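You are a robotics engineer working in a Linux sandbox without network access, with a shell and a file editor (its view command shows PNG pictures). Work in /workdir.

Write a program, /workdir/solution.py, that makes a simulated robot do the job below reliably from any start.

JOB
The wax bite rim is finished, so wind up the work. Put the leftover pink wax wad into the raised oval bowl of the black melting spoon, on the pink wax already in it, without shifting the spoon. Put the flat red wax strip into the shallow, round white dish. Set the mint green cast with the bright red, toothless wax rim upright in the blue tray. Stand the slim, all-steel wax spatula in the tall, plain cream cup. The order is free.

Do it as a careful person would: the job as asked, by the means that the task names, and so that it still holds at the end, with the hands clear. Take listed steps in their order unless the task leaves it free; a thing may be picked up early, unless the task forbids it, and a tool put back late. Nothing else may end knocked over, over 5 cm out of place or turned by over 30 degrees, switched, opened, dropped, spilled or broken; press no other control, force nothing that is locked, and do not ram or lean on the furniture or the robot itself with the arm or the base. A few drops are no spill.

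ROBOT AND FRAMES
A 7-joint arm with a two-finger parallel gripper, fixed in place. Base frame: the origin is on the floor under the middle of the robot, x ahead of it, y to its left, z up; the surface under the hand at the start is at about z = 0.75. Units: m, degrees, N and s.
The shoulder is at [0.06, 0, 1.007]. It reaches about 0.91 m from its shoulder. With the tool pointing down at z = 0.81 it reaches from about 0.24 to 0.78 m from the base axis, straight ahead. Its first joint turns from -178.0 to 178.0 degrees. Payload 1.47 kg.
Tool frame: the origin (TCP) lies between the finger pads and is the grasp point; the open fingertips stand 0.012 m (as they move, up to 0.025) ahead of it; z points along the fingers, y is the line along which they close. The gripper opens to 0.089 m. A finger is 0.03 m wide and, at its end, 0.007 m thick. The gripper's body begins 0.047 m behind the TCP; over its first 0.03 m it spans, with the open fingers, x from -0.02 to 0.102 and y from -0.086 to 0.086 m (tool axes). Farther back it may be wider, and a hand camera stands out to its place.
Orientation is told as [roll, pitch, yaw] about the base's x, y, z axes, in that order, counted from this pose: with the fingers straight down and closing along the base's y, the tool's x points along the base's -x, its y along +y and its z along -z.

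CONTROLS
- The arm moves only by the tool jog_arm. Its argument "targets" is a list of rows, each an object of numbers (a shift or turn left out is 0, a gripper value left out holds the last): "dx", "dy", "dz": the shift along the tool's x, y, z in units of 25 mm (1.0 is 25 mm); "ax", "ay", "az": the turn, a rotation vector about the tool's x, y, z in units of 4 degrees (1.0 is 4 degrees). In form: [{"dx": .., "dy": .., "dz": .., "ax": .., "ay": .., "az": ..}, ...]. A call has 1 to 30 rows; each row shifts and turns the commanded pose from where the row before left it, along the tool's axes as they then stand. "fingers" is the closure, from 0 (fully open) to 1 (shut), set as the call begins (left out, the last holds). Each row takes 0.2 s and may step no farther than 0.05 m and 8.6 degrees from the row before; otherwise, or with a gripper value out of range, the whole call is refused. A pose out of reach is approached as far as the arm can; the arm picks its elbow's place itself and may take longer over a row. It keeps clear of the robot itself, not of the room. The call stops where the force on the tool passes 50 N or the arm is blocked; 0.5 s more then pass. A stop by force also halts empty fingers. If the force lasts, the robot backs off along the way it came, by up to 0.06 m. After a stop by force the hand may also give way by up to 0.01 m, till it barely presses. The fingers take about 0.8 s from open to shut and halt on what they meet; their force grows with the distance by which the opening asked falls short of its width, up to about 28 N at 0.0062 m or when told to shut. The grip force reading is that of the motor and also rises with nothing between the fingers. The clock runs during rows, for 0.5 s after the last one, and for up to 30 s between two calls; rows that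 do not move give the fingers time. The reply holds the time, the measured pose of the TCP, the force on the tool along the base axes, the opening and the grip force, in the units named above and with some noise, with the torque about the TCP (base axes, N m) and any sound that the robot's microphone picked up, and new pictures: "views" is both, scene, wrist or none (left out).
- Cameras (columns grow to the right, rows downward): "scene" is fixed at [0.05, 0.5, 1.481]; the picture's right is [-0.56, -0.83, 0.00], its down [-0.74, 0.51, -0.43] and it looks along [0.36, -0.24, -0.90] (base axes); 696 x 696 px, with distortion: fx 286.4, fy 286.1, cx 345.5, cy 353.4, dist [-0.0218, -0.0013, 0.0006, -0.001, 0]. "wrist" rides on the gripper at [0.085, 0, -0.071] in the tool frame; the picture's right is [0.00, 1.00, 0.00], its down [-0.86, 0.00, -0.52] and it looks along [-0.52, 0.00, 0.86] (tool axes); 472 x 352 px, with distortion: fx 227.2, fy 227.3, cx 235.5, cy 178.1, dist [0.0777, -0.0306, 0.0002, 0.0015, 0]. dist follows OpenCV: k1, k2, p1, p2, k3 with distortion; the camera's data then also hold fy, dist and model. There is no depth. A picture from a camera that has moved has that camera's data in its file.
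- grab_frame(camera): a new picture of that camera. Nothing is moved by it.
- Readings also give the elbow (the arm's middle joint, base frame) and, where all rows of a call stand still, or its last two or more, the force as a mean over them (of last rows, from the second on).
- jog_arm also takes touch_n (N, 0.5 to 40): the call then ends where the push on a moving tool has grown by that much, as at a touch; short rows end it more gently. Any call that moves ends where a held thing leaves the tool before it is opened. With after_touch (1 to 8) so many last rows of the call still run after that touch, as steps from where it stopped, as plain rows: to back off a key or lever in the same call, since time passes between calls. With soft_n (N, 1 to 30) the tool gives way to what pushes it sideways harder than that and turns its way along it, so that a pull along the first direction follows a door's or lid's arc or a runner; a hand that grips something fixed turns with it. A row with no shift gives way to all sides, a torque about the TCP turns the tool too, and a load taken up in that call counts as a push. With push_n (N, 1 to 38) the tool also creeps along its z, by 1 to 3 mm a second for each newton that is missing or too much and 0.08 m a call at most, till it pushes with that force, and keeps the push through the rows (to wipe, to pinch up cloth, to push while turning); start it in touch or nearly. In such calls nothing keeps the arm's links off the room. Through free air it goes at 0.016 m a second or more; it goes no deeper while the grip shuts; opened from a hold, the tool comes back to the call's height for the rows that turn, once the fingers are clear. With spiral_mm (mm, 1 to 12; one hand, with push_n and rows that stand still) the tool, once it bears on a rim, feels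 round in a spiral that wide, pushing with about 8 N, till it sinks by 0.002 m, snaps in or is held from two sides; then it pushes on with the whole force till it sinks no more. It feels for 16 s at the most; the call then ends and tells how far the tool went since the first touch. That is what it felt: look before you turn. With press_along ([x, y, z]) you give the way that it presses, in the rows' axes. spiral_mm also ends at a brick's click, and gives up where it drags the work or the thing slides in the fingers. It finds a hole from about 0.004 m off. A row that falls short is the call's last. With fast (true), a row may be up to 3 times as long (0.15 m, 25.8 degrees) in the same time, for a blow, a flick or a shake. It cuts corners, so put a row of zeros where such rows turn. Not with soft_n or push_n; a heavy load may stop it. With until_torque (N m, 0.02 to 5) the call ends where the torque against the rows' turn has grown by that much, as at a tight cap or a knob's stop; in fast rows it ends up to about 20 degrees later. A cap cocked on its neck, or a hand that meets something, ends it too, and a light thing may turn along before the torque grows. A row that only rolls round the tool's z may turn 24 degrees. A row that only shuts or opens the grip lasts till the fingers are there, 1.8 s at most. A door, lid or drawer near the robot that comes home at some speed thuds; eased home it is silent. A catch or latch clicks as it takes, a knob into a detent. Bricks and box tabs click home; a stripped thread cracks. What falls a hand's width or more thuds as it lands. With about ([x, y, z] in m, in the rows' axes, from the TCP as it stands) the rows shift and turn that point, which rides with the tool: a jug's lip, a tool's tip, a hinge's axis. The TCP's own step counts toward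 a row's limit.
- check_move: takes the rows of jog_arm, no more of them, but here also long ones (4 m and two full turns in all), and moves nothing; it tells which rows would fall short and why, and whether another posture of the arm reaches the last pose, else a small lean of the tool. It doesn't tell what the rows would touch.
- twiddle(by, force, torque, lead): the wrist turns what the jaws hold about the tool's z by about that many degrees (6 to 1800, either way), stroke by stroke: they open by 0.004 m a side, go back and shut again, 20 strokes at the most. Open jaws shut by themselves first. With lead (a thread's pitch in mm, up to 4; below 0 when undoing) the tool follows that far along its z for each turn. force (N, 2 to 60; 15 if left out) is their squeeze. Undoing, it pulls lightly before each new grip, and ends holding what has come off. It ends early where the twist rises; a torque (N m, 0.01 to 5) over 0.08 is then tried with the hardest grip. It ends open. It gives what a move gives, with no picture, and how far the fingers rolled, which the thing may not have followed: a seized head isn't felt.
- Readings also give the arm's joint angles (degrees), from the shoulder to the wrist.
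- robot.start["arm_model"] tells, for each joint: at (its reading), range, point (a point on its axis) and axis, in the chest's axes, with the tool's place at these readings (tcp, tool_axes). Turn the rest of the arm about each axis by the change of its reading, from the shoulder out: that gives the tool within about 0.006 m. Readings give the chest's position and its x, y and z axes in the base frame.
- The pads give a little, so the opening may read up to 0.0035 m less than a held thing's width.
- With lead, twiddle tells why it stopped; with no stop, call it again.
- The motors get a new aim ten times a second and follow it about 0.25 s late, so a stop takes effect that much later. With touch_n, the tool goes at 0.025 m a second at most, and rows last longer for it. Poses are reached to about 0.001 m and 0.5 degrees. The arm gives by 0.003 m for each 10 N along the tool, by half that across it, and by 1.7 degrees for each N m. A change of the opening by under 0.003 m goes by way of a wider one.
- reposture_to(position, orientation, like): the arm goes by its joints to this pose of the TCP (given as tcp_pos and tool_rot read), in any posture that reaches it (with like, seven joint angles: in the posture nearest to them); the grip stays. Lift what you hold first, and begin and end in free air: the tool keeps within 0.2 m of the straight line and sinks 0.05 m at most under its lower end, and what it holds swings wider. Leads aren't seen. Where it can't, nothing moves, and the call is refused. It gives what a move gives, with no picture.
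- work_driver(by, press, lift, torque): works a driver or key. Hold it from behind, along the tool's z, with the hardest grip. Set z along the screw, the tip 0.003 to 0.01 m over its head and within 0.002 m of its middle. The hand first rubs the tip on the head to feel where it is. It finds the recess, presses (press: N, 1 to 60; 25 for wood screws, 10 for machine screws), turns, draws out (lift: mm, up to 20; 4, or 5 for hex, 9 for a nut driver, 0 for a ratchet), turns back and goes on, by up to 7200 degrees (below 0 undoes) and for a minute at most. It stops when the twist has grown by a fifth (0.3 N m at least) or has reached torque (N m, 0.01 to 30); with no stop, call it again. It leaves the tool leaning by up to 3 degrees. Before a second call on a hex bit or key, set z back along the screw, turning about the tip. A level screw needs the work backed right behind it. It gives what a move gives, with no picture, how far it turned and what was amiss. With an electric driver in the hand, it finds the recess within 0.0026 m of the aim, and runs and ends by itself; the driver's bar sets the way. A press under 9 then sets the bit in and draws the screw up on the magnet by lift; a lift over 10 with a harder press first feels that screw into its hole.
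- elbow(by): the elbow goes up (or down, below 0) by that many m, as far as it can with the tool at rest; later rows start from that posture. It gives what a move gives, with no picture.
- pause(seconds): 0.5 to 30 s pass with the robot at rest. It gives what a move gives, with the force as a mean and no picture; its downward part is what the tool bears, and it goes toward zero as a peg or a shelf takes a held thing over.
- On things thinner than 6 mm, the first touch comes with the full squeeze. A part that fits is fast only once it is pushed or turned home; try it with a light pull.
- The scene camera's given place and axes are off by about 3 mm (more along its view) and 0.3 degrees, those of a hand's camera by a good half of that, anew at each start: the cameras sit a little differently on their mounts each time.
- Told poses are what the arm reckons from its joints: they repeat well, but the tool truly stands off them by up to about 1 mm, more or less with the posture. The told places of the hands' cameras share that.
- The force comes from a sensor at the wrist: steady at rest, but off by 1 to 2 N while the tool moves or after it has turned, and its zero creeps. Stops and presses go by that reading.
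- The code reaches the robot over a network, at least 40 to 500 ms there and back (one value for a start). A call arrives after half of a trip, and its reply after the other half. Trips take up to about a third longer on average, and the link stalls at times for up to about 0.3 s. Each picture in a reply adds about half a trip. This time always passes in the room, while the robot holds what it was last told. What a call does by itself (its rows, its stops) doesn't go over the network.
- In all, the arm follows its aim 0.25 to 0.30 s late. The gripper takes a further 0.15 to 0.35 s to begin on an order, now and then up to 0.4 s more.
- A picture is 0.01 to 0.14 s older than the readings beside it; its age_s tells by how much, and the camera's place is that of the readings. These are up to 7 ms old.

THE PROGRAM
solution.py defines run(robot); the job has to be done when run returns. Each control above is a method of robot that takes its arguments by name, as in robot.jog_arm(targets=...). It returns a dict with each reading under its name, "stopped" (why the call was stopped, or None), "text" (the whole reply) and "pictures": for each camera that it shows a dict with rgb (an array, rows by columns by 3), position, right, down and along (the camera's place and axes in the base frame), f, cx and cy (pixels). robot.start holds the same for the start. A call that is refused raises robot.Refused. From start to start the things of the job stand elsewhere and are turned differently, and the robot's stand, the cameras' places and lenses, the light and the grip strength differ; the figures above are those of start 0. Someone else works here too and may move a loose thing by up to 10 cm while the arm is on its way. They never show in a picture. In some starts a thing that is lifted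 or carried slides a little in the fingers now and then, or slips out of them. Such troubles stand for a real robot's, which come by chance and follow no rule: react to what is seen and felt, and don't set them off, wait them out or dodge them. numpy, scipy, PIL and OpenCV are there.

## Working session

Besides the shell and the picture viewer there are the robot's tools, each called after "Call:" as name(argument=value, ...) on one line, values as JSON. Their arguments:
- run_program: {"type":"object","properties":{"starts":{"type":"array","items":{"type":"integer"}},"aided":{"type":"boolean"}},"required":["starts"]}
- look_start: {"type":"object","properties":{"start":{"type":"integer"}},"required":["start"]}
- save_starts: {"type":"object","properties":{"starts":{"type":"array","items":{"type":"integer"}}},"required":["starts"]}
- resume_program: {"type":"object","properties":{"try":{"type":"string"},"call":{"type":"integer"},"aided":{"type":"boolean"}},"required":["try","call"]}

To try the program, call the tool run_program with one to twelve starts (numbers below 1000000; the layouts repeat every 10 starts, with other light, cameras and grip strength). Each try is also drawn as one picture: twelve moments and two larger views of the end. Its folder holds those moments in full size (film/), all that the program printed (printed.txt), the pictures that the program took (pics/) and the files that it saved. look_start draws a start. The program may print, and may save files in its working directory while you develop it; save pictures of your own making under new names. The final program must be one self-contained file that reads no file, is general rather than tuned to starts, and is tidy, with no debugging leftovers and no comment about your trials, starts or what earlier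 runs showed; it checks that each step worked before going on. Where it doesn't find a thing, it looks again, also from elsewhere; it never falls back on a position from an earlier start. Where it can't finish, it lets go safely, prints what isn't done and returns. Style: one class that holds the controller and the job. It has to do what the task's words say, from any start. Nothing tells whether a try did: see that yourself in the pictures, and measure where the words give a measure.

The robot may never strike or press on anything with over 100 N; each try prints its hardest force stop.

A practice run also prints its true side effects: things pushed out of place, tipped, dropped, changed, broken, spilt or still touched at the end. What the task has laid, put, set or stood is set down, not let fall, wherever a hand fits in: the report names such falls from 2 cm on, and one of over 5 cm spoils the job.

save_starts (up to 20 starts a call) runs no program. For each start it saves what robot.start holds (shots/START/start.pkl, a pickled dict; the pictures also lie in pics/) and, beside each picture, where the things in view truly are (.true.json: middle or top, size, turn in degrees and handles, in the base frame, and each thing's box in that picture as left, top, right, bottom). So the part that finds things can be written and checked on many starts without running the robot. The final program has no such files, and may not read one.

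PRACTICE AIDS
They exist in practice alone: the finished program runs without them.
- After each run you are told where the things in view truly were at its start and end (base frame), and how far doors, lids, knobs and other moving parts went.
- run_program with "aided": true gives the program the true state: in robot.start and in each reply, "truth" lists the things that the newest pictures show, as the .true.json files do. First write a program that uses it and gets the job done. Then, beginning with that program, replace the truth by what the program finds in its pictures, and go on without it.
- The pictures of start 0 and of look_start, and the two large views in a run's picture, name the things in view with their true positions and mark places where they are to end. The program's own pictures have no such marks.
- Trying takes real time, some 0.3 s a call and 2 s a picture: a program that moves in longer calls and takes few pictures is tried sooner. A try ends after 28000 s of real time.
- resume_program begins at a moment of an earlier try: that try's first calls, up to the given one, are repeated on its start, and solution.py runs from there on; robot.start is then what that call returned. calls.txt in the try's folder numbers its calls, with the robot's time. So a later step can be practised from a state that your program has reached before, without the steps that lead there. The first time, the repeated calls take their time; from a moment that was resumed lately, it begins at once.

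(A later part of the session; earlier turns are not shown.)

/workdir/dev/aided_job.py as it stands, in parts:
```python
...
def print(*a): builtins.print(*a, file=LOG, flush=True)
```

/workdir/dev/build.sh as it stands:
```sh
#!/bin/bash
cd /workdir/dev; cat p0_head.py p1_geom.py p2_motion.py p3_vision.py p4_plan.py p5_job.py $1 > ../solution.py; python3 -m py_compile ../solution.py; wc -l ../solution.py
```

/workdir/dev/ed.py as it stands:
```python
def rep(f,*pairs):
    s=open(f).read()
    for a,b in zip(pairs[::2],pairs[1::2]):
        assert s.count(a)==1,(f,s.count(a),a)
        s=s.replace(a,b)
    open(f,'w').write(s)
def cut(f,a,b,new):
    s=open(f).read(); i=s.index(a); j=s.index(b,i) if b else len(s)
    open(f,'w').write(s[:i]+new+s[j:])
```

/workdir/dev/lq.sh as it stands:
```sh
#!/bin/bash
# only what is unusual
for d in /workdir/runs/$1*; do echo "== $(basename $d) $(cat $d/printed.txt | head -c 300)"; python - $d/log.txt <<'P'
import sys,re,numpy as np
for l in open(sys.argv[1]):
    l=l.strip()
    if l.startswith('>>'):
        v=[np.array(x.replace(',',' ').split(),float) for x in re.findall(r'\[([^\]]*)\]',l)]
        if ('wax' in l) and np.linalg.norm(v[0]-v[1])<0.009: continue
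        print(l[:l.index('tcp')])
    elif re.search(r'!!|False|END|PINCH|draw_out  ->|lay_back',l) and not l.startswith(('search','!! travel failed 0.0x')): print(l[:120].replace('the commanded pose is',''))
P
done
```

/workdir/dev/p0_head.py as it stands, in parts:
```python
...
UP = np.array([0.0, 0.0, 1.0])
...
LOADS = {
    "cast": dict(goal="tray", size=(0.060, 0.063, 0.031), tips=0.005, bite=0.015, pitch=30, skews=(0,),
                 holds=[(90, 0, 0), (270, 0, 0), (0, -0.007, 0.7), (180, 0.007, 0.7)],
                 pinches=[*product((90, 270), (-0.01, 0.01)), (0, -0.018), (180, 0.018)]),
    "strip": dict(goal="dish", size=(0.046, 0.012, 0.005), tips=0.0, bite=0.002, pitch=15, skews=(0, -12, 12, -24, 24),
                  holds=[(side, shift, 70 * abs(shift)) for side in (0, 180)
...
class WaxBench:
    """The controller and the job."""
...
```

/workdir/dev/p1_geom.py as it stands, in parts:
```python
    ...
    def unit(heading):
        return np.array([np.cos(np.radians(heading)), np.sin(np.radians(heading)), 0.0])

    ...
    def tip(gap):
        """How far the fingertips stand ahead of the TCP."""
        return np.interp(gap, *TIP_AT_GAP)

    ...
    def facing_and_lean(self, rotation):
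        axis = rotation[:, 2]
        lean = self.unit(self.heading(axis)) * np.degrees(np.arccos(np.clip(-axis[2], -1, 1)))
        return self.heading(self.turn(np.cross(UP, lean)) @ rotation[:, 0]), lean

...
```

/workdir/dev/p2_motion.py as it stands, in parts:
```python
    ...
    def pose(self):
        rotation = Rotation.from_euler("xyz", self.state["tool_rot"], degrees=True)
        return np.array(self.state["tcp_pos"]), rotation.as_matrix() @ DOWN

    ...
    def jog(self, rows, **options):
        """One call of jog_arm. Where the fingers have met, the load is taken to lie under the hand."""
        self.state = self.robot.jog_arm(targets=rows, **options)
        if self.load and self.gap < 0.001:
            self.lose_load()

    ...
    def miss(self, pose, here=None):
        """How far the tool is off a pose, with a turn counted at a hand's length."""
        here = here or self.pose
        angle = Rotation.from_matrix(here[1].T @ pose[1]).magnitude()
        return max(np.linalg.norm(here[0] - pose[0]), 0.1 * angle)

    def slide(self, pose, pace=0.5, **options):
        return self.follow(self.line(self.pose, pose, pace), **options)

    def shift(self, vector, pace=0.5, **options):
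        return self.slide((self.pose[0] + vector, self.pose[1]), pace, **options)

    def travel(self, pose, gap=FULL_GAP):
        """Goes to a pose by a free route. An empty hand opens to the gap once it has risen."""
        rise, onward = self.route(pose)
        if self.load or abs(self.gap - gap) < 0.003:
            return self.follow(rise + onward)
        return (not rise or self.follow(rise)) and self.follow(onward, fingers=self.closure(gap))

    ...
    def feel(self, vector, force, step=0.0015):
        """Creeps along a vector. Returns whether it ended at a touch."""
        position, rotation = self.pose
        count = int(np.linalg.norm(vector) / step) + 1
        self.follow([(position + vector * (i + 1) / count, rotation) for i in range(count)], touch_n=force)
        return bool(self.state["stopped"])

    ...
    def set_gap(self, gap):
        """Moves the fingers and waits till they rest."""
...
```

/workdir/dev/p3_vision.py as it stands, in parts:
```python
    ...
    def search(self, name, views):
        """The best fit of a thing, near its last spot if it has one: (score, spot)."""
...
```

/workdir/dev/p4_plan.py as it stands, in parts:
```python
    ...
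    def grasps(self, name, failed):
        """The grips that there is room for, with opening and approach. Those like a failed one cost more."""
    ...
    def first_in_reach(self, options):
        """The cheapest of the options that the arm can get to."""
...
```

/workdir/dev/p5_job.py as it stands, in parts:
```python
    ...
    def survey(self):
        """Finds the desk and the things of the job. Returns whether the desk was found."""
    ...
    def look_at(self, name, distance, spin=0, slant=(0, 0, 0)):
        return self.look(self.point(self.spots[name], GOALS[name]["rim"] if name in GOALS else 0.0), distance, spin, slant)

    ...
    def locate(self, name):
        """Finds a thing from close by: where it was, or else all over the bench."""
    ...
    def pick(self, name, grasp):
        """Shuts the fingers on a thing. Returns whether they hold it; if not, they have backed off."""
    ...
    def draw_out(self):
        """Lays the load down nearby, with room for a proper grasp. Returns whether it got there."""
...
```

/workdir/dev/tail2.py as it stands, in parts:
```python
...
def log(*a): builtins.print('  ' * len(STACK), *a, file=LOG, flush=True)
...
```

Call:
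run_program(starts=[30,32,33,34,38,39], aided=true)

```text
start 30: the program ran to its end; ended at 609 s after 315 calls; force stops 0; side effects: none; picture: runs/013_start30/film.png
truly, at the start (base frame, m): pink wax wad middle [0.216, 0.509, 0.76], turned -164.0 degrees; melting spoon bowl top [0.387, 0.282, 0.815], turned -45.0 degrees; red wax strip middle [0.53, 0.187, 0.752], turned -142.0 degrees; white plastic dish middle [0.222, 0.628, 0.758], turned -131.0 degrees; mint cast with wax rim middle [0.391, 0.453, 0.766], turned 59.0 degrees; finished tray top [0.018, 0.598, 0.754], turned 141.0 degrees; steel wax spatula middle [0.517, 0.339, 0.754], turned -21.0 degrees; instrument cup middle [0.361, 0.089, 0.798], turned -114.0 degrees; torch head middle [0.69, 0.23, 0.828], turned -45.0 degrees; white note middle [0.656, 0.392, 1.012], turned -45.0 degrees; alcohol torch bottle middle [0.689, 0.231, 0.807], turned -45.0 degrees; wax melting spoon middle [0.351, 0.313, 0.787], turned -45.0 degrees
truly, at the end (base frame, m): pink wax wad middle [0.382, 0.284, 0.828], turned 44.0 degrees; melting spoon bowl top [0.387, 0.282, 0.815], turned -45.0 degrees; red wax strip middle [0.221, 0.629, 0.756], turned 16.0 degrees; white plastic dish middle [0.222, 0.628, 0.758], turned -131.0 degrees; mint cast with wax rim middle [0.02, 0.602, 0.769], turned 54.0 degrees; finished tray top [0.018, 0.599, 0.754], turned 141.0 degrees; steel wax spatula middle [0.429, 0.122, 0.831], turned 107.0 degrees; instrument cup middle [0.433, 0.102, 0.798], turned -118.0 degrees; blue job tray middle [0.018, 0.599, 0.765], turned 141.0 degrees; wax melting spoon middle [0.351, 0.313, 0.787], turned -45.0 degrees; yellow note middle [0.37, 0.679, 1.027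], turned -45.0 degrees
truly, parts that move: tooth case lid turns from 0 (shut) to 150 (open) degrees: -0 at the start, -0 to -0 on the way, -0 at the end; tooth case lid turns from 0 (shut) to 150 (open) degrees: -0 at the start, -0 to -0 on the way, -0 at the end; tooth case lid turns from 0 (shut) to 150 (open) degrees: -0 at the start, -0 to -0 on the way, -0 at the end; tooth case lid turns from 0 (shut) to 150 (open) degrees: -0 at the start, -0 to -0 on the way, -0 at the end; tooth case lid turns from 0 (shut) to 150 (open) degrees: -0 at the start, -0 to -0 on the way, -0 at the end; tooth case lid turns from 0 (shut) to 150 (open) degrees: -0 at the start, -0 to -0 on the way, -0 at the end; tooth case lid turns from 0 (shut) to 150 (open) degrees: -0 at the start, -0 to -0 on the way, -0 at the end; lighter button slides from 0 (shut) to 4 (open) mm: -0 at the start, -0 to -0 on the way, -0 at the end

start 32: the program ran to its end; ended at 552 s after 275 calls; force stops 0; side effects: none; picture: runs/013_start32/film.png
truly, at the start (base frame, m): pink wax wad middle [0.326, 0.186, 0.76], turned 91.0 degrees; melting spoon bowl top [0.387, 0.352, 0.815], turned -45.0 degrees; red wax strip middle [0.226, 0.301, 0.752], turned 141.0 degrees; white plastic dish middle [0.146, 0.761, 0.758], turned 15.0 degrees; mint cast with wax rim middle [0.399, 0.601, 0.766], turned 0.0 degrees; finished tray top [0.117, 0.479, 0.754], turned 84.0 degrees; steel wax spatula middle [0.455, 0.455, 0.754], turned 133.0 degrees; instrument cup middle [0.426, 0.216, 0.798], turned -72.0 degrees; white note middle [0.656, 0.462, 1.012], turned -45.0 degrees; cream note middle [0.504, 0.606, 1.012], turned -45.0 degrees; wax melting spoon middle [0.351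, 0.384, 0.787], turned -45.0 degrees; beige note middle [0.452, 0.669, 1.012], turned -45.0 degrees; torch head middle [0.69, 0.3, 0.828], turned -45.0 degrees; cream study cast middle [0.635, 0.62, 1.074], turned -31.0 degrees; wick holder middle [0.554, 0.528, 0.777], turned -45.0 degrees; oilcloth mat middle [0.498, 0.541, 0.75], turned -45.0 degrees
truly, at the end (base frame, m): pink wax wad middle [0.386, 0.353, 0.828], turned 40.0 degrees; melting spoon bowl top [0.387, 0.352, 0.815], turned -45.0 degrees; red wax strip middle [0.149, 0.765, 0.756], turned 53.0 degrees; white plastic dish middle [0.146, 0.761, 0.758], turned 15.0 degrees; mint cast with wax rim middle [0.121, 0.477, 0.769], turned -6.0 degrees; finished tray top [0.117, 0.479, 0.754], turned 84.0 degrees; steel wax spatula middle [0.418, 0.228, 0.826], turned 121.0 degrees; instrument cup middle [0.426, 0.216, 0.798], turned -73.0 degrees; blue job tray middle [0.117, 0.479, 0.765], turned 84.0 degrees; wax melting spoon middle [0.351, 0.384, 0.787], turned -45.0 degrees; yellow note middle [0.371, 0.75, 1.027], turned -45.0 degrees; beige note middle [0.452, 0.669, 1.012], turned -45.0 degrees
truly, parts that move: tooth case lid turns from 0 (shut) to 150 (open) degrees: -0 at the start, -0 to -0 on the way, -0 at the end; tooth case lid turns from 0 (shut) to 150 (open) degrees: -0 at the start, -0 to -0 on the way, -0 at the end; tooth case lid turns from 0 (shut) to 150 (open) degrees: -0 at the start, -0 to -0 on the way, -0 at the end; tooth case lid turns from 0 (shut) to 150 (open) degrees: -0 at the start, -0 to -0 on the way, -0 at the end; tooth case lid turns from 0 (shut) to 150 (open) degrees: -0 at the start, -0 to -0 on the way, -0 at the end; tooth case lid turns from 0 (shut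) to 150 (open) degrees: -0 at the start, -0 to -0 on the way, -0 at the end; tooth case lid turns from 0 (shut) to 150 (open) degrees: -0 at the start, -0 to -0 on the way, -0 at the end; tooth case lid turns from 0 (shut) to 150 (open) degrees: -0 at the start, -0 to -0 on the way, -0 at the end

start 33: the program ran to its end; ended at 602 s after 334 calls; force stops 1, the hardest at 50 N; side effects: none; picture: runs/013_start33/film.png
truly, at the start (base frame, m): pink wax wad middle [0.149, 0.301, 0.76], turned 55.0 degrees; melting spoon bowl top [0.387, 0.282, 0.815], turned -45.0 degrees; red wax strip middle [0.409, 0.145, 0.752], turned -120.0 degrees; white plastic dish middle [0.209, 0.672, 0.758], turned -11.0 degrees; mint cast with wax rim middle [0.407, 0.521, 0.766], turned 171.0 degrees; finished tray top [0.116, 0.45, 0.754], turned -170.0 degrees; steel wax spatula middle [0.474, 0.363, 0.754], turned 111.0 degrees; instrument cup middle [0.528, 0.189, 0.798], turned -121.0 degrees; blue job tray middle [0.116, 0.45, 0.765], turned -170.0 degrees; yellow note middle [0.37, 0.679, 1.027], turned -45.0 degrees; wax melting spoon middle [0.351, 0.313, 0.787], turned -45.0 degrees; beige note middle [0.452, 0.598, 1.012], turned -45.0 degrees; cream note middle [0.504, 0.536, 1.012], turned -45.0 degrees
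truly, at the end (base frame, m): pink wax wad middle [0.386, 0.285, 0.828], turned -131.0 degrees; melting spoon bowl top [0.386, 0.283, 0.815], turned -45.0 degrees; red wax strip middle [0.209, 0.671, 0.756], turned -72.0 degrees; white plastic dish middle [0.209, 0.672, 0.758], turned -11.0 degrees; mint cast with wax rim middle [0.115, 0.45, 0.769], turned 99.0 degrees; finished tray top [0.116, 0.45, 0.754], turned -170.0 degrees; steel wax spatula middle [0.535, 0.176, 0.826], turned -50.0 degrees; instrument cup middle [0.528, 0.189, 0.798], turned -121.0 degrees; blue job tray middle [0.116, 0.45, 0.765], turned -170.0 degrees; wax melting spoon middle [0.351, 0.315, 0.787], turned -45.0 degrees; yellow note middle [0.37, 0.679, 1.027], turned -45.0 degrees; beige note middle [0.452, 0.598, 1.012], turned -45.0 degrees
truly, parts that move: tooth case lid turns from 0 (shut) to 150 (open) degrees: -0 at the start, -0 to -0 on the way, -0 at the end; tooth case lid turns from 0 (shut) to 150 (open) degrees: -0 at the start, -0 to -0 on the way, -0 at the end; tooth case lid turns from 0 (shut) to 150 (open) degrees: -0 at the start, -0 to -0 on the way, -0 at the end; tooth case lid turns from 0 (shut) to 150 (open) degrees: -0 at the start, -0 to -0 on the way, -0 at the end; tooth case lid turns from 0 (shut) to 150 (open) degrees: -0 at the start, -0 to -0 on the way, -0 at the end; tooth case lid turns from 0 (shut) to 150 (open) degrees: -0 at the start, -0 to -0 on the way, -0 at the end; tooth case lid turns from 0 (shut) to 150 (open) degrees: -0 at the start, -0 to -0 on the way, -0 at the end; tooth case lid turns from 0 (shut) to 150 (open) degrees: -0 at the start, -0 to -0 on the way, -0 at the end

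start 34: the program ran to its end; ended at 757 s after 434 calls; force stops 1, the hardest at 50 N; side effects: none; picture: runs/013_start34/film.png
truly, at the start (base frame, m): pink wax wad middle [0.346, 0.427, 0.76], turned -71.0 degrees; melting spoon bowl top [0.458, 0.282, 0.815], turned -45.0 degrees; red wax strip middle [0.44, 0.188, 0.752], turned -112.0 degrees; white plastic dish middle [0.275, 0.714, 0.758], turned 142.0 degrees; mint cast with wax rim middle [0.411, 0.547, 0.766], turned 73.0 degrees; finished tray top [0.124, 0.639, 0.754], turned 29.0 degrees; steel wax spatula middle [0.605, 0.301, 0.754], turned -57.0 degrees; instrument cup middle [0.498, 0.136, 0.798], turned 4.0 degrees; wax melting spoon middle [0.422, 0.313, 0.787], turned -45.0 degrees
truly, at the end (base frame, m): pink wax wad middle [0.455, 0.283, 0.828], turned 42.0 degrees; melting spoon bowl top [0.458, 0.282, 0.815], turned -45.0 degrees; red wax strip middle [0.276, 0.713, 0.756], turned 103.0 degrees; white plastic dish middle [0.275, 0.713, 0.758], turned 142.0 degrees; mint cast with wax rim middle [0.124, 0.64, 0.769], turned 104.0 degrees; finished tray top [0.124, 0.639, 0.754], turned 29.0 degrees; steel wax spatula middle [0.505, 0.123, 0.826], turned -57.0 degrees; instrument cup middle [0.498, 0.136, 0.798], turned 4.0 degrees; blue job tray middle [0.124, 0.639, 0.765], turned 29.0 degrees; wax melting spoon middle [0.422, 0.313, 0.787], turned -45.0 degrees
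truly, parts that move: tooth case lid turns from 0 (shut) to 150 (open) degrees: -0 at the start, -0 to -0 on the way, -0 at the end; tooth case lid turns from 0 (shut) to 150 (open) degrees: -0 at the start, -0 to -0 on the way, -0 at the end; tooth case lid turns from 0 (shut) to 150 (open) degrees: -0 at the start, -0 to -0 on the way, -0 at the end; tooth case lid turns from 0 (shut) to 150 (open) degrees: -0 at the start, -0 to -0 on the way, -0 at the end; tooth case lid turns from 0 (shut) to 150 (open) degrees: -0 at the start, -0 to -0 on the way, -0 at the end; tooth case lid turns from 0 (shut) to 150 (open) degrees: -0 at the start, -0 to -0 on the way, -0 at the end; tooth case lid turns from 0 (shut) to 150 (open) degrees: -0 at the start, -0 to -0 on the way, -0 at the end; tooth case lid turns from 0 (shut) to 150 (open) degrees: -0 at the start, -0 to -0 on the way, -0 at the end

start 38: the program ran to its end; ended at 582 s after 333 calls; force stops 0; side effects: none; picture: runs/013_start38/film.png
truly, at the start (base frame, m): pink wax wad middle [0.359, 0.228, 0.76], turned 115.0 degrees; melting spoon bowl top [0.523, -0.075, 0.815], turned -90.0 degrees; red wax strip middle [0.366, -0.083, 0.752], turned 155.0 degrees; white plastic dish middle [0.632, 0.297, 0.758], turned 4.0 degrees; mint cast with wax rim middle [0.653, 0.104, 0.766], turned 53.0 degrees; finished tray top [0.455, 0.451, 0.754], turned -169.0 degrees; steel wax spatula middle [0.649, -0.126, 0.754], turned 94.0 degrees; instrument cup middle [0.534, -0.223, 0.798], turned 151.0 degrees; yellow note middle [0.792, 0.218, 1.027], turned -90.0 degrees; beige note middle [0.793, 0.103, 1.012], turned -90.0 degrees; blue job tray middle [0.455, 0.451, 0.765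], turned -169.0 degrees; cream note middle [0.785, 0.022, 1.012], turned -90.0 degrees; wax melting spoon middle [0.52, -0.027, 0.787], turned -90.0 degrees
truly, at the end (base frame, m): pink wax wad middle [0.524, -0.074, 0.828], turned -179.0 degrees; red wax strip middle [0.63, 0.297, 0.756], turned -152.0 degrees; white plastic dish middle [0.632, 0.297, 0.758], turned 4.0 degrees; mint cast with wax rim middle [0.455, 0.448, 0.769], turned -169.0 degrees; finished tray top [0.455, 0.451, 0.754], turned -169.0 degrees; instrument cup middle [0.534, -0.223, 0.798], turned 151.0 degrees; blue job tray middle [0.455, 0.451, 0.765], turned -169.0 degrees; wax melting spoon middle [0.52, -0.027, 0.787], turned -90.0 degrees; yellow note middle [0.792, 0.218, 1.027], turned -90.0 degrees
truly, parts that move: tooth case lid turns from 0 (shut) to 150 (open) degrees: -0 at the start, -0 to -0 on the way, -0 at the end; tooth case lid turns from 0 (shut) to 150 (open) degrees: -0 at the start, -0 to -0 on the way, -0 at the end; tooth case lid turns from 0 (shut) to 150 (open) degrees: -0 at the start, -0 to -0 on the way, -0 at the end; tooth case lid turns from 0 (shut) to 150 (open) degrees: -0 at the start, -0 to -0 on the way, -0 at the end; tooth case lid turns from 0 (shut) to 150 (open) degrees: -0 at the start, -0 to -0 on the way, -0 at the end; tooth case lid turns from 0 (shut) to 150 (open) degrees: -0 at the start, -0 to -0 on the way, -0 at the end; tooth case lid turns from 0 (shut) to 150 (open) degrees: -0 at the start, -0 to -0 on the way, -0 at the end; tooth case lid turns from 0 (shut) to 150 (open) degrees: -0 at the start, -0 to -0 on the way, -0 at the end

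start 39: the program ran to its end; ended at 503 s after 267 calls; force stops 0; side effects: none; picture: runs/013_start39/film.png
truly, at the start (base frame, m): pink wax wad middle [0.544, 0.256, 0.76], turned 119.0 degrees; melting spoon bowl top [0.493, 0.317, 0.815], turned -45.0 degrees; red wax strip middle [0.364, 0.46, 0.752], turned 161.0 degrees; white plastic dish middle [0.275, 0.703, 0.758], turned 131.0 degrees; mint cast with wax rim middle [0.519, 0.479, 0.766], turned -131.0 degrees; finished tray top [0.129, 0.6, 0.754], turned -93.0 degrees; steel wax spatula middle [0.638, 0.39, 0.754], turned 140.0 degrees; instrument cup middle [0.406, 0.219, 0.798], turned 127.0 degrees; wax melting spoon middle [0.457, 0.349, 0.787], turned -45.0 degrees; cream note middle [0.61, 0.571, 1.012], turned -45.0 degrees; beige note middle [0.558, 0.633, 1.012], turned -45.0 degrees; white note middle [0.762, 0.427, 1.012], turned -45.0 degrees; yellow note middle [0.476, 0.715, 1.027], turned -45.0 degrees; oilcloth mat middle [0.604, 0.506, 0.75], turned -45.0 degrees; wick holder middle [0.66, 0.492, 0.777], turned -45.0 degrees; steel spirit lamp middle [0.66, 0.492, 0.767], turned -45.0 degrees
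truly, at the end (base frame, m): pink wax wad middle [0.491, 0.318, 0.828], turned 45.0 degrees; melting spoon bowl top [0.493, 0.317, 0.815], turned -45.0 degrees; red wax strip middle [0.277, 0.697, 0.756], turned 104.0 degrees; white plastic dish middle [0.276, 0.703, 0.758], turned 131.0 degrees; mint cast with wax rim middle [0.128, 0.598, 0.769], turned -91.0 degrees; finished tray top [0.129, 0.601, 0.754], turned -93.0 degrees; steel wax spatula middle [0.415, 0.207, 0.826], turned -55.0 degrees; instrument cup middle [0.406, 0.219, 0.798], turned 127.0 degrees; blue job tray middle [0.129, 0.601, 0.765], turned -93.0 degrees
truly, parts that move: tooth case lid turns from 0 (shut) to 150 (open) degrees: -0 at the start, -0 to -0 on the way, -0 at the end; tooth case lid turns from 0 (shut) to 150 (open) degrees: -0 at the start, -0 to -0 on the way, -0 at the end; tooth case lid turns from 0 (shut) to 150 (open) degrees: -0 at the start, -0 to -0 on the way, -0 at the end; tooth case lid turns from 0 (shut) to 150 (open) degrees: -0 at the start, -0 to -0 on the way, -0 at the end; tooth case lid turns from 0 (shut) to 150 (open) degrees: -0 at the start, -0 to -0 on the way, -0 at the end; tooth case lid turns from 0 (shut) to 150 (open) degrees: -0 at the start, -0 to -0 on the way, -0 at the end; tooth case lid turns from 0 (shut) to 150 (open) degrees: -0 at the start, -0 to -0 on the way, -0 at the end; tooth case lid turns from 0 (shut) to 150 (open) degrees: -0 at the start, -0 to -0 on the way, -0 at the end
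```

```bash
cd /workdir/dev; ./lq.sh 013
```

```text
== 013_start30 
!! STAGE cast d 0.009 -0.002 cost 3.6 [0.184 0.12 ] [  0.609   0.339 205.597]
!! STAGED cast
!! 116.1 stopped in row 25: the held thing left the tool;  [0.0588, 0.5352, 0.8235] 0.0045
!! travel failed 0.0777755933954485 [48.4, 26.5, 46.7, 119.7, -48.1, 40.3, -101.4]
put  -> False z 0.8235 gap 0.0045
lay_back  ... t 116.1
lay_back  -> None z 0.8227 gap 0.0
!! STAGE strip d 0.008 0.008 cost 3.1 [ 0.16  -0.176] [3.83000e-01 1.47000e-01 2.10195e+02]
!! STAGED strip
>> moved 236.8 instrument cup [0.361 0.089 0.798] [0.415 0.099 0.798] 
>> moved 237.7 instrument cup [0.415 0.099 0.798] [0.433 0.102 0.798] 
>> moved 260.2 red wax strip [0.384 0.147 0.752] [0.387 0.138 0.752] 
pick strip -> False z 0.8275 gap 0.0499
can_carry  -> False z 0.7767 gap 0.0125
draw_out  -> True z 0.8278 gap 0.0269
!! STAGE wad d 0.010 0.010 cost 5.4 [-0.239 -0.003] [ 0.223  0.552 54.693]
!! STAGED wad
!! STAGE spatula d 0.008 0.008 cost 5.8 [-0.365  0.069] [ 0.185  0.691 67.116]
!! STAGED spatula
END ['cast', 'spatula', 'strip', 'wad'] 608.7 cpu 48.633832377
== 013_start32 
!! STAGE cast d 0.033 -0.020 cost 4.1 [ 0.092 -0.048] [ 0.423  0.352 10.524]
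still_there cast -> False z 0.7785 gap 0.0888
reach_round cast -> False z 0.7785 gap 0.0888
pick cast -> False z 0.8312 gap 0.0888
way 0 of 17 cost 9.9 spin -126 lean 22 gap 0.038 w 0.012 PINCH x -0.003
way 0 of 3 cost 8.3 spin 81 lean 22 gap 0.038 w 0.012 PINCH x -0.003
!! STAGE strip d 0.011 0.011 cost 9.9 [ 0.122 -0.187] [3.46000e-01 2.33000e-01 2.73871e+02]
!! STAGED strip
way 0 of 78 cost 7.0 spin -5 lean 0 gap 0.052 w 0.026 PINCH x -0.014
way 0 of 79 cost 7.3 spin 25 lean 0 gap 0.052 w 0.026 PINCH x -0.014
way 0 of 49 cost 10.0 spin 55 lean 5 gap 0.066 w 0.040 PINCH x 0.009
!! STAGE wad d 0.008 0.007 cost 5.1 [-0.027  0.021] [ 0.387  0.486 79.871]
!! STAGED wad
!! 361.4 stopped in row 1: the held thing left the tool;   [0.3848, 0.4859, 0.8022] 0.0
!! travel failed 0.19440874138251496 [27.2, 39.2, 36.6, 98.6, -34.7, 53.0, 14.7]
put  -> False z 0.8017 gap 0.0
!! STAGE spatula d 0.008 -0.003 cost 3.5 [ 0.098 -0.082] [ 0.403  0.325 14.406]
still_there spatula -> False z 0.8312 gap 0.0314
pick spatula -> False z 0.8312 gap 0.0314
END ['cast', 'spatula', 'strip', 'wad'] 551.9 cpu 76.459521064
== 013_start33 
!! STAGE cast d 0.028 -0.020 cost 3.5 [ 0.084 -0.045] [4.19000e-01 2.91000e-01 3.14028e+02]
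!! STAGED cast
can_carry  -> False z 0.7781 gap 0.0599
draw_out  -> True z 0.8302 gap 0.0732
way 0 of 12 cost 14.5 spin -159 lean 0 gap 0.023 w 0.012 PINCH x -0.028
way 0 of 3 cost 7.4 spin -138 lean 0 gap 0.038 w 0.012 PINCH x -0.028
!! STAGE strip d 0.028 -0.012 cost 14.5 [ 0.047 -0.101] [ 0.354  0.278 63.199]
!! STAGED strip
!! 226.1 stopped in row 3: the force on the tool passed its limit at 50 N (the  [0.3464, 0.2623, 0.7789] 0.0
>> moved 226.1 red wax strip [0.353 0.278 0.752] [0.364 0.284 0.752] 
pick strip -> False z 0.8308 gap 0.05
way 0 of 25 cost 11.2 spin -7 lean 0 gap 0.036 w 0.012 PINCH x 0.028
can_carry  -> False z 0.7759 gap 0.0124
draw_out  -> True z 0.8268 gap 0.0265
way 0 of 42 cost 9.1 spin 181 lean 10 gap 0.066 w 0.040 PINCH x -0.009
way 0 of 3 cost 7.1 spin -19 lean 10 gap 0.066 w 0.040 PINCH x -0.009
!! STAGE wad d 0.037 -0.005 cost 9.1 [ 0.077 -0.103] [  0.373   0.256 130.012]
!! STAGED wad
way 0 of 186 cost 9.0 spin 179 lean 10 gap 0.066 w 0.040 PINCH x -0.009
can_carry  -> False z 0.7785 gap 0.0397
draw_out  -> True z 0.8296 gap 0.054
!! STAGE spatula d 0.008 0.008 cost 3.2 [-0.022 -0.138] [  0.279   0.301 101.853]
!! STAGED spatula
END ['cast', 'spatula', 'strip', 'wad'] 602.4 cpu 45.287764348
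== 013_start34 
!! STAGE cast d 0.009 -0.003 cost 5.4 [0.204 0.067] [  0.655   0.288 266.146]
!! STAGED cast
!! STAGE strip d 0.028 -0.009 cost 3.5 [ 0.045 -0.108] [  0.419   0.276 231.283]
!! STAGED strip
can_carry  -> False z 0.7754 gap 0.0124
draw_out  -> True z 0.8267 gap 0.0264
!! 249.4 stopped in row 2: the force on the tool passed its limit at 50 N (the  [0.3608, 0.2235, 0.7807] 0.0
!! 250.3 stopped in row 1: the held thing left the tool;   [0.3609, 0.2235, 0.7808] 0.0
pick strip -> False z 0.8315 gap 0.038
put  -> False z 0.7953 gap 0.0124
lay_back  ... t 283.0
lay_back  -> None z 0.8266 gap 0.0264
!! short 302.6 ['out of reach, approached as far as the arm can: row 19 (row 19: joint 1 at its end (1 is at the shoulde
!! travel failed 0.11805958194163944 [175.3, -64.1, -91.5, 114.0, -78.1, 60.3, -4.5]
!! short 304.7 ['out of reach, approached as far as the arm can: row 1 (row 1: joint 1 at its end (1 is at the shoulder)
!! travel failed 0.14264683215623597 [175.3, -64.0, -91.5, 114.1, -78.0, 60.3, -4.6]
way 0 of 67 cost 9.8 spin 168 lean 5 gap 0.037 w 0.026 PINCH x -0.014
way 0 of 3 cost 8.5 spin -41 lean 5 gap 0.044 w 0.026 PINCH x -0.014
!! STAGE wad d 0.030 -0.011 cost 9.8 [ 0.055 -0.107] [  0.427   0.27  204.647]
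>> moved 373.4 pink wax wad [0.346 0.427 0.76 ] [0.306 0.473 0.76 ] 
>> moved 374.5 pink wax wad [0.306 0.473 0.76 ] [0.293 0.488 0.76 ] 
still_there wad -> False z 0.8329 gap 0.044
pick wad -> False z 0.8329 gap 0.044
way 0 of 13 cost 17.1 spin 113 lean 50 gap 0.037 w 0.026 PINCH x -0.001
way 0 of 3 cost 13.1 spin -29 lean 50 gap 0.052 w 0.026 PINCH x -0.001
!! STAGE wad d 0.033 -0.020 cost 17.1 [ 0.078 -0.064] [  0.473   0.285 145.696]
!! STAGED wad
way 0 of 30 cost 13.4 spin -48 lean 40 gap 0.052 w 0.026 PINCH x -0.002
still_there wad -> False z 0.7813 gap 0.052
reach_round wad -> False z 0.7813 gap 0.052
pick wad -> False z 0.822 gap 0.052
way 0 of 30 cost 15.2 spin -43 lean 40 gap 0.059 w 0.026 PINCH x -0.002
still_there wad -> False z 0.823 gap 0.0588
pick wad -> False z 0.823 gap 0.0588
way 0 of 48 cost 14.3 spin -28 lean 30 gap 0.059 w 0.026 PINCH x -0.005
still_there wad -> False z 0.7805 gap 0.0588
reach_round wad -> False z 0.7805 gap 0.0588
pick wad -> False z 0.8287 gap 0.0588
way 0 of 23 cost 15.5 spin 122 lean 50 gap 0.052 w 0.026 PINCH x -0.001
can_carry  -> False z 0.7795 gap 0.0232
draw_out  -> True z 0.8315 gap 0.0368
way 0 of 40 cost 13.1 spin -90 lean 10 gap 0.017 w 0.006 PINCH x 0.063
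way 0 of 3 cost 10.5 spin -89 lean 10 gap 0.032 w 0.006 PINCH x 0.063
!! STAGE spatula d 0.010 0.010 cost 13.1 [-0.025 -0.036] [  0.421   0.377 322.673]
!! STAGED spatula
way 0 of 23 cost 15.6 spin -90 lean 10 gap 0.017 w 0.006 PINCH x 0.063
can_carry  -> False z 0.7783 gap 0.0032
draw_out  -> True z 0.8304 gap 0.0168
END ['cast', 'spatula', 'strip', 'wad'] 757.3 cpu 63.201185252
== 013_start38 
!! STAGE cast d 0.009 0.009 cost 3.5 [0.197 0.009] [ 0.607 -0.201 48.888]
!! STAGED cast
still_there cast -> False z 0.7772 gap 0.0885
reach_round cast -> False z 0.7772 gap 0.0885
pick cast -> False z 0.832 gap 0.0885
!! STAGE strip d 0.048 -0.013 cost 3.3 [ 0.078 -0.105] [ 4.93000e-01 -8.30000e-02  1.80957e+02]
!! STAGED strip
can_carry  -> False z 0.7749 gap 0.0123
draw_out  -> True z 0.8258 gap 0.0263
way 0 of 14 cost 15.6 spin -44 lean 22 gap 0.052 w 0.026 PINCH x -0.008
way 0 of 3 cost 9.8 spin 169 lean 22 gap 0.052 w 0.026 PINCH x -0.008
!! STAGE wad d 0.037 -0.018 cost 15.6 [ 0.081 -0.058] [ 5.40000e-01 -8.60000e-02  1.24732e+02]
!! STAGED wad
way 0 of 72 cost 9.9 spin -7 lean 10 gap 0.059 w 0.026 PINCH x -0.014
can_carry  -> False z 0.7792 gap 0.026
draw_out  -> True z 0.8302 gap 0.0395
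way 0 of 8 cost 12.8 spin 153 lean 15 gap 0.017 w 0.006 PINCH x -0.011
way 0 of 3 cost 7.3 spin -74 lean 15 gap 0.032 w 0.006 PINCH x -0.011
!! STAGE spatula d 0.011 0.011 cost 12.8 [0.222 0.003] [  0.6    -0.226 130.182]
>> moved 460.6 steel wax spatula [ 0.599 -0.226  0.769] [ 0.594 -0.23   0.753] 
!! STAGED spatula
way 0 of 6 cost 9.6 spin 152 lean 10 gap 0.032 w 0.006 PINCH x 0.011
can_carry  -> False z 0.7781 gap 0.0064
draw_out  -> True z 0.8304 gap 0.0199
END ['cast', 'spatula', 'strip', 'wad'] 581.7 cpu 45.97966292
== 013_start39 
way 0 of 30 cost 8.1 spin -156 lean 5 gap 0.072 w 0.046 PINCH x 0.009
way 0 of 3 cost 7.1 spin 194 lean 5 gap 0.072 w 0.046 PINCH x 0.009
!! STAGE strip d 0.010 0.010 cost 8.1 [0.15  0.101] [  0.675   0.383 146.266]
>> moved 120.2 red wax strip [0.364 0.46  0.752] [0.329 0.389 0.752] 
still_there strip -> False z 0.7751 gap 0.072
reach_round strip -> False z 0.7751 gap 0.072
pick strip -> False z 0.8292 gap 0.072
!! STAGE strip d 0.009 0.009 cost 4.5 [-0.079 -0.069] [ 0.393  0.427 68.867]
!! STAGED strip
way 0 of 73 cost 7.7 spin -17 lean 5 gap 0.052 w 0.026 PINCH x -0.014
way 0 of 3 cost 9.2 spin 1 lean 5 gap 0.037 w 0.026 PINCH x -0.014
!! STAGE wad d 0.048 -0.016 cost 7.7 [ 0.096 -0.057] [  0.525   0.311 196.059]
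!! STAGED wad
way 0 of 205 cost 7.8 spin -11 lean 5 gap 0.052 w 0.026 PINCH x -0.014
can_carry  -> False z 0.7793 gap 0.0248
draw_out  -> True z 0.8304 gap 0.0383
way 0 of 84 cost 9.4 spin 72 lean 30 gap 0.032 w 0.006 PINCH x 0.022
way 0 of 3 cost 10.2 spin -76 lean 30 gap 0.032 w 0.006 PINCH x 0.022
!! STAGE spatula d 0.010 0.010 cost 9.4 [-0.267  0.098] [  0.381   0.678 313.793]
!! 419.6 stopped in row 7: the held thing left the tool;   [0.4782, 0.5395, 0.832] 0.0
!! travel failed 0.0764459437655625 [53.0, 50.5, -10.5, 66.7, 29.6, 64.9, -66.0]
END ['cast', 'spatula', 'strip', 'wad'] 503.0 cpu 53.931144493
```

```bash
cd /workdir/runs; grep -n -B16 -A8 "passed its limit" 013_start33/log.txt | cut -c1-170; echo; grep -n -B22 -A50 "passed its limit" 013_start34/log.txt | cut -c1-200; awk '$0 ~ /t=22[0-9]\./ || $0 ~ / 22[0-9]\./' 013_start33/calls.txt | head -20
```

```text
83- pick strip -> True z 0.7754 gap 0.0124
84- !! STAGED strip
85- locate dish ... t 191.2
86-     search dish (0.987 [0.209, 0.671, 0.0]) #21
87- locate dish -> True z 0.9108 gap 0.0888
88- locate strip ... t 199.8
89-     search strip (0.922 [0.3537, 0.2779, 63.3]) #22
90- locate strip -> True z 0.9003 gap 0.0888
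91- way 0 of 114 cost 5.9 spin 177 lean 5 gap 0.050 w 0.012 firm x -0.015
92- pick strip ... t 203.4
93-     fit strip (0.901 [0.3512, 0.2774, 63.3]) #23
94-   still_there strip -> True z 0.8305 gap 0.0497
95-     feel  -> True z 0.7744 gap 0.0497
96-       fit strip (0.912 [0.3506, 0.2761, 61.8]) #24
97-     still_there strip -> True z 0.7764 gap 0.0497
98-   reach_round strip -> True z 0.7764 gap 0.0497
99:   !! 226.1 stopped in row 3: the force on the tool passed its limit at 50 N (the  [0.3464, 0.2623, 0.7789] 0.0
100-   >> moved 226.1 red wax strip [0.353 0.278 0.752] [0.364 0.284 0.752] tcp [0.3464, 0.2623, 0.7789]
101-   >> moved 228.9 red wax strip [0.364 0.284 0.753] [0.362 0.288 0.752] tcp [0.3463, 0.262, 0.7785]
102- pick strip -> False z 0.8308 gap 0.05
103- locate strip ... t 243.7
104-     search strip (0.865 [0.3604, 0.2871, 48.3]) #25
105- locate strip -> True z 0.8991 gap 0.0888
106- way 0 of 25 cost 11.2 spin -7 lean 0 gap 0.036 w 0.012 PINCH x 0.028
107- pick strip ... t 246.6

80-   still_there strip -> True z 0.8307 gap 0.038
81-     feel  -> True z 0.7746 gap 0.038
82-       fit strip (0.901 [0.4155, 0.2752, -128.8]) #21
83-     still_there strip -> True z 0.7746 gap 0.038
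84-   reach_round strip -> True z 0.7746 gap 0.038
85- pick strip -> True z 0.7754 gap 0.0124
86- can_carry  -> False z 0.7754 gap 0.0124
87- draw_out  ... t 204.8
88-     feel  -> True z 0.7755 gap 0.0124
89-   touch_down  True [ 0.9 -0.4  1. ] 0.0124
90- draw_out  -> True z 0.8267 gap 0.0264
91- locate strip ... t 227.8
92-     search strip (0.913 [0.3601, 0.2231, -128.9]) #22
93- locate strip -> True z 0.9013 gap 0.0884
94- way 0 of 1683 cost 0.7 spin 14 lean 5 gap 0.038 w 0.012 firm x -0.003
95- pick strip ... t 230.8
96-     fit strip (0.956 [0.3604, 0.2235, -128.9]) #23
97-   still_there strip -> True z 0.8315 gap 0.038
98-     feel  -> True z 0.7763 gap 0.038
99-       fit strip (0.875 [0.3601, 0.2231, -128.9]) #24
100-     still_there strip -> True z 0.7763 gap 0.038
101-   reach_round strip -> True z 0.7763 gap 0.038
102:   !! 249.4 stopped in row 2: the force on the tool passed its limit at 50 N (the  [0.3608, 0.2235, 0.7807] 0.0
103-   !! 250.3 stopped in row 1: the held thing left the tool; the commanded pose is  [0.3609, 0.2235, 0.7808] 0.0
104-   >> moved 252.2 red wax strip [0.357 0.225 0.752] [0.354 0.229 0.752] tcp [0.3608, 0.2235, 0.7808]
105- pick strip -> False z 0.8315 gap 0.038
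106- locate strip ... t 254.7
107-     search strip (0.908 [0.3556, 0.2278, -128.9]) #25
108- locate strip -> True z 0.8999 gap 0.0888
109- way 0 of 1693 cost 0.9 spin 193 lean 0 gap 0.038 w 0.012 firm x 0.000
110- pick strip ... t 257.5
111-     fit strip (0.956 [0.3529, 0.2293, -127.4]) #26
112-   still_there strip -> True z 0.8298 gap 0.0376
113-     feel  -> True z 0.7746 gap 0.0376
114-       fit strip (0.902 [0.3525, 0.2303, -127.4]) #27
115-     still_there strip -> True z 0.7747 gap 0.0376
116-   reach_round strip -> True z 0.7747 gap 0.0376
117-   >> moved 281.1 red wax strip [0.354 0.229 0.752] [0.356 0.227 0.753] tcp [0.3554, 0.2276, 0.7757]
118- pick strip -> True z 0.7757 gap 0.0124
119- can_carry  -> True z 0.7757 gap 0.0124
120- put  ... t 281.9
121-   NO WAY 126
122- put  -> False z 0.7953 gap 0.0124
123- lay_back  ... t 283.0
124-     feel  -> True z 0.7759 gap 0.0124
125-   touch_down  True [-0.7 -0.2  1.7] 0.0124
126- lay_back  -> None z 0.8266 gap 0.0264
127- locate dish ... t 298.1
128-     !! short 302.6 ['out of reach, approached as far as the arm can: row 19 (row 19: joint 1 at its end (1 is at the shoulder); short by 0.018 m and 6.0 degrees)'] [175.3, -64.1, -91.5, 114.0, -7
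129-   !! travel failed 0.11805958194163944 [175.3, -64.1, -91.5, 114.0, -78.1, 60.3, -4.5]
130-     search dish (0.474 [0.2765, 0.7125, 0.0]) #28
131-     !! short 304.7 ['out of reach, approached as far as the arm can: row 1 (row 1: joint 1 at its end (1 is at the shoulder); short by 0.012 m and 3.0 degrees)'] [175.3, -64.0, -91.5, 114.1, -78.
132-   !! travel failed 0.14264683215623597 [175.3, -64.0, -91.5, 114.1, -78.0, 60.3, -4.6]
133-     search dish (0.475 [0.2765, 0.7125, 0.0]) #29
134-     search dish (0.960 [0.2755, 0.714, 0.0]) #30
135- locate dish -> True z 0.8669 gap 0.0888
136- locate strip ... t 314.5
137-     search strip (0.908 [0.3562, 0.2267, -128.9]) #31
138- locate strip -> True z 0.9012 gap 0.0888
139- way 0 of 1696 cost 1.7 spin 14 lean 5 gap 0.038 w 0.012 firm x -0.003
140- pick strip ... t 317.9
141-     fit strip (0.950 [0.3572, 0.2271, -128.9]) #32
142-   still_there strip -> True z 0.8311 gap 0.0376
143-     feel  -> True z 0.7761 gap 0.0376
144-       fit strip (0.889 [0.3566, 0.2264, -128.9]) #33
145-     still_there strip -> True z 0.7762 gap 0.0376
146-   reach_round strip -> True z 0.7762 gap 0.0376
147- pick strip -> True z 0.7773 gap 0.0124
148- can_carry  -> True z 0.7773 gap 0.0124
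149- put  ... t 337.7
150-   way 0 of 138 cost 2.2 spin 30 lean 10 [0.2748, 0.7124, 0.7808]
151-     fit dish (0.982 [0.275, 0.715, 0.0]) #34
152-   still_there dish -> True z 0.8137 gap 0.0124
119 222.3 s jog_arm
120 223.3 s jog_arm
121 224.2 s jog_arm
122 226.1 s jog_arm
123 226.9 s jog_arm
124 228.9 s jog_arm
125 229.8 s jog_arm
```

```bash
cd /workdir/runs; grep -E " 24[0-9]\.| 25[0-2]\." 013_start34/calls.txt; cat ../dev/tail3.py; cat 012_start7/printed.txt; python - <<'P'
import glob,re,collections
C=collections.Counter()
for f in sorted(glob.glob('/workdir/runs/0*/log.txt')):
    way=None
    for l in open(f):
        l=l.strip()
        if l.startswith('way') and ' gap ' in l: way=l
        m=re.match(r'pick (strip|spatula) -> (\w+)',l)
        if m and way: C[f[14:17],m[1],re.search(r'lean (\d+)',way)[1],m[2]]+=1
for k in sorted(C): print(k,C[k])
P
```

```text
124 240.5 s jog_arm
125 243.7 s jog_arm
126 245.8 s jog_arm
127 246.9 s jog_arm
128 247.8 s jog_arm
129 249.4 s jog_arm
130 250.3 s jog_arm
131 252.2 s jog_arm
def run(robot):
    w = WaxBench(robot); w.survey()
    def true():
        w.jog([{}], views='wrist')
        t = next(t for t in w.state['truth'] if t['name'] == 'red wax strip'); return np.array([*t['centre'][:2], t['yaw']]), t['centre'][2], t
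    w.locate('strip'); print(true()[2])
    for side, shift, pitch, squeeze, lift in [(0,0,40,.002,-.0005),(0,0,40,1,-.0005),(0,0,40,.002,.0005),(0,0,60,.002,-.0005),(0,0,60,1,-.0005),(0,0,22,.002,-.0005),(0,0,22,1,-.0005),(0,0,22,1,.0005),
                                              (0,0,15,1,-.0005),(0,0,15,1,.0005),(90,0,40,.002,-.0005),(90,0,40,1,-.0005),(0,0,0,1,.002),(0,0,0,1,.003),(0,0,0,.002,.003),(0,.028,0,1,-.0005)]:
        w.look_at('strip', .22); w.spots['strip'] = true()[0]
        LOADS['strip'].update(holds=[(side, shift, 0), (side + 180, shift, 0)], pinches=[], skews=(0,))
        g = w.first_in_reach([g for g in w.grasps('strip', []) if abs(np.linalg.norm(w.facing_and_lean(g.pose[1])[1]) - pitch) < 1])
        if not g: print('none', side, pitch); continue
        w.set_gap(g.gap); w.travel(g.over, g.gap); z = g.pose[1][:, 2]
        w.slide((g.pose[0] - .008 * z, g.pose[1]), .3); w.feel(g.pose[0] + .007 * z - w.pose[0], 2)
        adv = w.tip(g.width) - w.tip(w.gap); touch = (w.pose[0] - adv * z - g.pose[0])[2]
        w.jog([{}] * 2); f0 = w.state['mean force'][2]
        w.shift(UP * lift - adv * z); w.set_gap(max(g.width - squeeze, 0)); gap = w.gap; w.jog([{}] * 2); f1 = w.state['mean force'][2]; h = (w.pose[0] - g.pose[0])[2]
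        w.shift(UP * .015, .2); zz = true()[1]; gap2 = w.gap; w.jog([{}] * 2); f2 = w.state['mean force'][2]
        print(side, shift, pitch, squeeze, lift, 'touch %.1f at %.1f F %.1f %.1f gap %.4f %.4f z %.3f' % (1000 * touch, 1000 * h, f0 - f2, f1 - f2, gap, gap2, zz))
        w.shift(-UP * .014, .2); w.set_gap(g.gap); w.shift(UP * .04)
{'name': 'red wax strip', 'centre': [0.381, 0.067, 0.752], 'size': [0.046, 0.012, 0.005], 'yaw': 93.0, 'tilt': 0, 'foot_top_z': [0.75, 0.755]}
0 0 40 0.002 -0.0005 touch 0.2 at 0.2 F 0.0 -0.3 gap 0.0124 0.0124 z 0.767
0 0 40 1 -0.0005 touch 0.0 at 0.2 F 0.4 2.5 gap 0.0124 0.0124 z 0.767
0 0 40 0.002 0.0005 touch 0.1 at 0.5 F 0.4 0.4 gap 0.0124 0.0124 z 0.768
0 0 60 0.002 -0.0005 touch 0.2 at 0.2 F 0.4 2.9 gap 0.0124 0.0124 z 0.767
0 0 60 1 -0.0005 touch 0.1 at -0.0 F 0.3 1.9 gap 0.0124 0.0124 z 0.767
0 0 22 0.002 -0.0005 touch -0.1 at 0.1 F 0.4 2.8 gap 0.0124 0.0124 z 0.767
0 0 22 1 -0.0005 touch 0.1 at 0.1 F 0.1 2.6 gap 0.0124 0.0124 z 0.767
0 0 22 1 0.0005 touch -0.1 at 0.3 F 0.6 0.3 gap 0.0124 0.0124 z 0.767
0 0 15 1 -0.0005 touch -0.3 at 0.3 F 0.3 2.5 gap 0.0124 0.0124 z 0.767
0 0 15 1 0.0005 touch -0.1 at 0.3 F 0.3 0.1 gap 0.0124 0.0124 z 0.768
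none 90 40
none 90 40
0 0 0 1 0.002 touch -0.1 at 1.7 F 0.3 0.2 gap 0.0124 0.0124 z 0.768
0 0 0 1 0.003 touch -0.1 at 4.2 F 0.2 3.2 gap 0.0000 0.0000 z 0.752
0 0 0 0.002 0.003 touch -0.2 at 4.7 F 0.3 3.6 gap 0.0095 0.0092 z 0.752
0 0.028 0 1 -0.0005 touch -0.0 at 0.0 F 0.0 2.3 gap 0.0124 0.0124 z 0.767
('010', 'spatula', '0', 'True') 4
('010', 'strip', '0', 'True') 5
('011', 'spatula', '0', 'True') 4
('011', 'spatula', '15', 'False') 1
('011', 'spatula', '15', 'True') 4
('011', 'spatula', '30', 'True') 1
('011', 'spatula', '5', 'False') 1
('011', 'spatula', '5', 'True') 1
('011', 'strip', '0', 'False') 13
('011', 'strip', '0', 'True') 7
('011', 'strip', '10', 'True') 2
('011', 'strip', '15', 'True') 2
('011', 'strip', '30', 'False') 2
('011', 'strip', '40', 'False') 4
('011', 'strip', '5', 'False') 2
('011', 'strip', '5', 'True') 2
('013', 'spatula', '0', 'True') 6
('013', 'spatula', '10', 'True') 3
('013', 'spatula', '15', 'False') 1
('013', 'spatula', '15', 'True') 3
('013', 'spatula', '30', 'True') 1
('013', 'strip', '0', 'True') 11
('013', 'strip', '22', 'True') 1
('013', 'strip', '5', 'False') 4
('013', 'strip', '5', 'True') 5
```

```bash
cd /workdir/dev; cat > tail3.py <<'P'
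def run(robot):
    w = WaxBench(robot); w.survey(); rng = np.random.default_rng(1)
    def true():
        w.jog([{}], views='wrist')
        t = next(t for t in w.state['truth'] if t['name'] == 'red wax strip'); return np.array([*t['centre'][:2], t['yaw']]), t['centre'][2], t
    w.locate('strip'); ok = False
    LOADS['strip'].update(holds=[(0, 0, 0), (180, 0, 0)], pinches=[], skews=(0,))
    for rep, pitch, mode in product(range(4), (0, 5, 10, 15), 'ABC'):
        if not ok: w.look_at('strip', .22); w.spots['strip'] = true()[0]
        keep = w.spots['strip'].copy(); off = rng.uniform(-.003, .003)
        w.spots['strip'] = keep + off * w.unit(keep[2] + 90)
        g = w.first_in_reach([g for g in w.grasps('strip', []) if abs(np.linalg.norm(w.facing_and_lean(g.pose[1])[1]) - pitch) < 1])
        if not g: print('none', pitch); continue
        w.set_gap(g.gap); z = g.pose[1][:, 2]
        if not ok or w.miss(g.pose) > .08: w.travel(g.over, g.gap)
        w.slide((g.pose[0] - .008 * z, g.pose[1]), .3); w.feel(g.pose[0] + .007 * z - w.pose[0], 2)
        adv = w.tip(g.width) - w.tip(w.gap); touch = (w.pose[0] - adv * z - g.pose[0])[2]
        w.shift(UP * .0005 * (mode == 'B') - adv * z); h0 = (w.pose[0] - g.pose[0])[2]
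        if mode == 'C': w.set_gap(g.width - .001)
        h1 = (w.pose[0] - g.pose[0])[2]
        w.jog([{}] * 4, fingers=1.0); st = bool(w.state['stopped'])
        gap = w.gap; h = (w.pose[0] - g.pose[0])[2]; ok = gap > .011
        print(pitch, mode, 'off %.1f touch %.1f h %.1f %.1f %.1f F %.1f gap %.4f' % (1000 * off, 1000 * touch, 1000 * h0, 1000 * h1, 1000 * h, w.state['contact_force'][2], gap), 'STOP' * st, 'FAIL' * (not ok))
        w.set_gap(g.gap); w.shift(UP * .012)
P
./build.sh tail3.py
```

```text
1309 ../solution.py
```

Call:
run_program(starts=[34], aided=true)

```text
start 34: the program ran to its end; ended at 190 s after 157 calls; force stops 0; side effects: none; picture: runs/014_start34/film.png
truly, at the start (base frame, m): pink wax wad middle [0.346, 0.427, 0.76], turned -71.0 degrees; melting spoon bowl top [0.458, 0.282, 0.815], turned -45.0 degrees; red wax strip middle [0.44, 0.188, 0.752], turned -112.0 degrees; white plastic dish middle [0.275, 0.714, 0.758], turned 142.0 degrees; mint cast with wax rim middle [0.411, 0.547, 0.766], turned 73.0 degrees; finished tray top [0.124, 0.639, 0.754], turned 29.0 degrees; steel wax spatula middle [0.605, 0.301, 0.754], turned -57.0 degrees; instrument cup middle [0.498, 0.136, 0.798], turned 4.0 degrees; wax melting spoon middle [0.422, 0.313, 0.787], turned -45.0 degrees
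truly, at the end (base frame, m): pink wax wad middle [0.346, 0.427, 0.76], turned -71.0 degrees; melting spoon bowl top [0.458, 0.282, 0.815], turned -45.0 degrees; red wax strip middle [0.44, 0.188, 0.752], turned -112.0 degrees; white plastic dish middle [0.275, 0.714, 0.758], turned 142.0 degrees; mint cast with wax rim middle [0.411, 0.547, 0.766], turned 73.0 degrees; finished tray top [0.124, 0.639, 0.754], turned 29.0 degrees; steel wax spatula middle [0.605, 0.301, 0.754], turned -57.0 degrees; instrument cup middle [0.498, 0.136, 0.798], turned 4.0 degrees; wax melting spoon middle [0.422, 0.313, 0.787], turned -45.0 degrees; oilcloth mat middle [0.568, 0.47, 0.75], turned -45.0 degrees; torch head middle [0.761, 0.23, 0.828], turned -45.0 degrees; alcohol torch bottle middle [0.76, 0.231, 0.807], turned -45.0 degrees; wick holder middle [0.625, 0.457, 0.777], turned -45.0 degrees; steel spirit lamp middle [0.625, 0.457, 0.767], turned -45.0 degrees; white note middle [0.727, 0.392, 1.012], turned -45.0 degrees; teal lighter middle [0.747, 0.4, 0.757], turned 76.0 degrees
none 0
none 0
none 0
none 5
none 5
none 5
none 10
none 10
none 10
none 15
none 15
none 15
none 0
none 0
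none 0
none 5
none 5
none 5
none 10
none 10
none 10
none 15
none 15
none 15
none 0
none 0
none 0
none 5
none 5
none 5
none 10
none 10
none 10
none 15
none 15
none 15
none 0
none 0
none 0
none 5
none 5
none 5
none 10
none 10
none 10
none 15
none 15
none 15
```

```bash
cd /workdir/dev; python - <<'P'
from ed import *
rep('tail3.py',"w.locate('strip'); ok = False","w.locate('strip'); ok = False; print(w.pick('strip', w.first_in_reach(w.grasps('strip', []))) and w.draw_out())")
P
./build.sh tail3.py
```

```text
1309 ../solution.py
```

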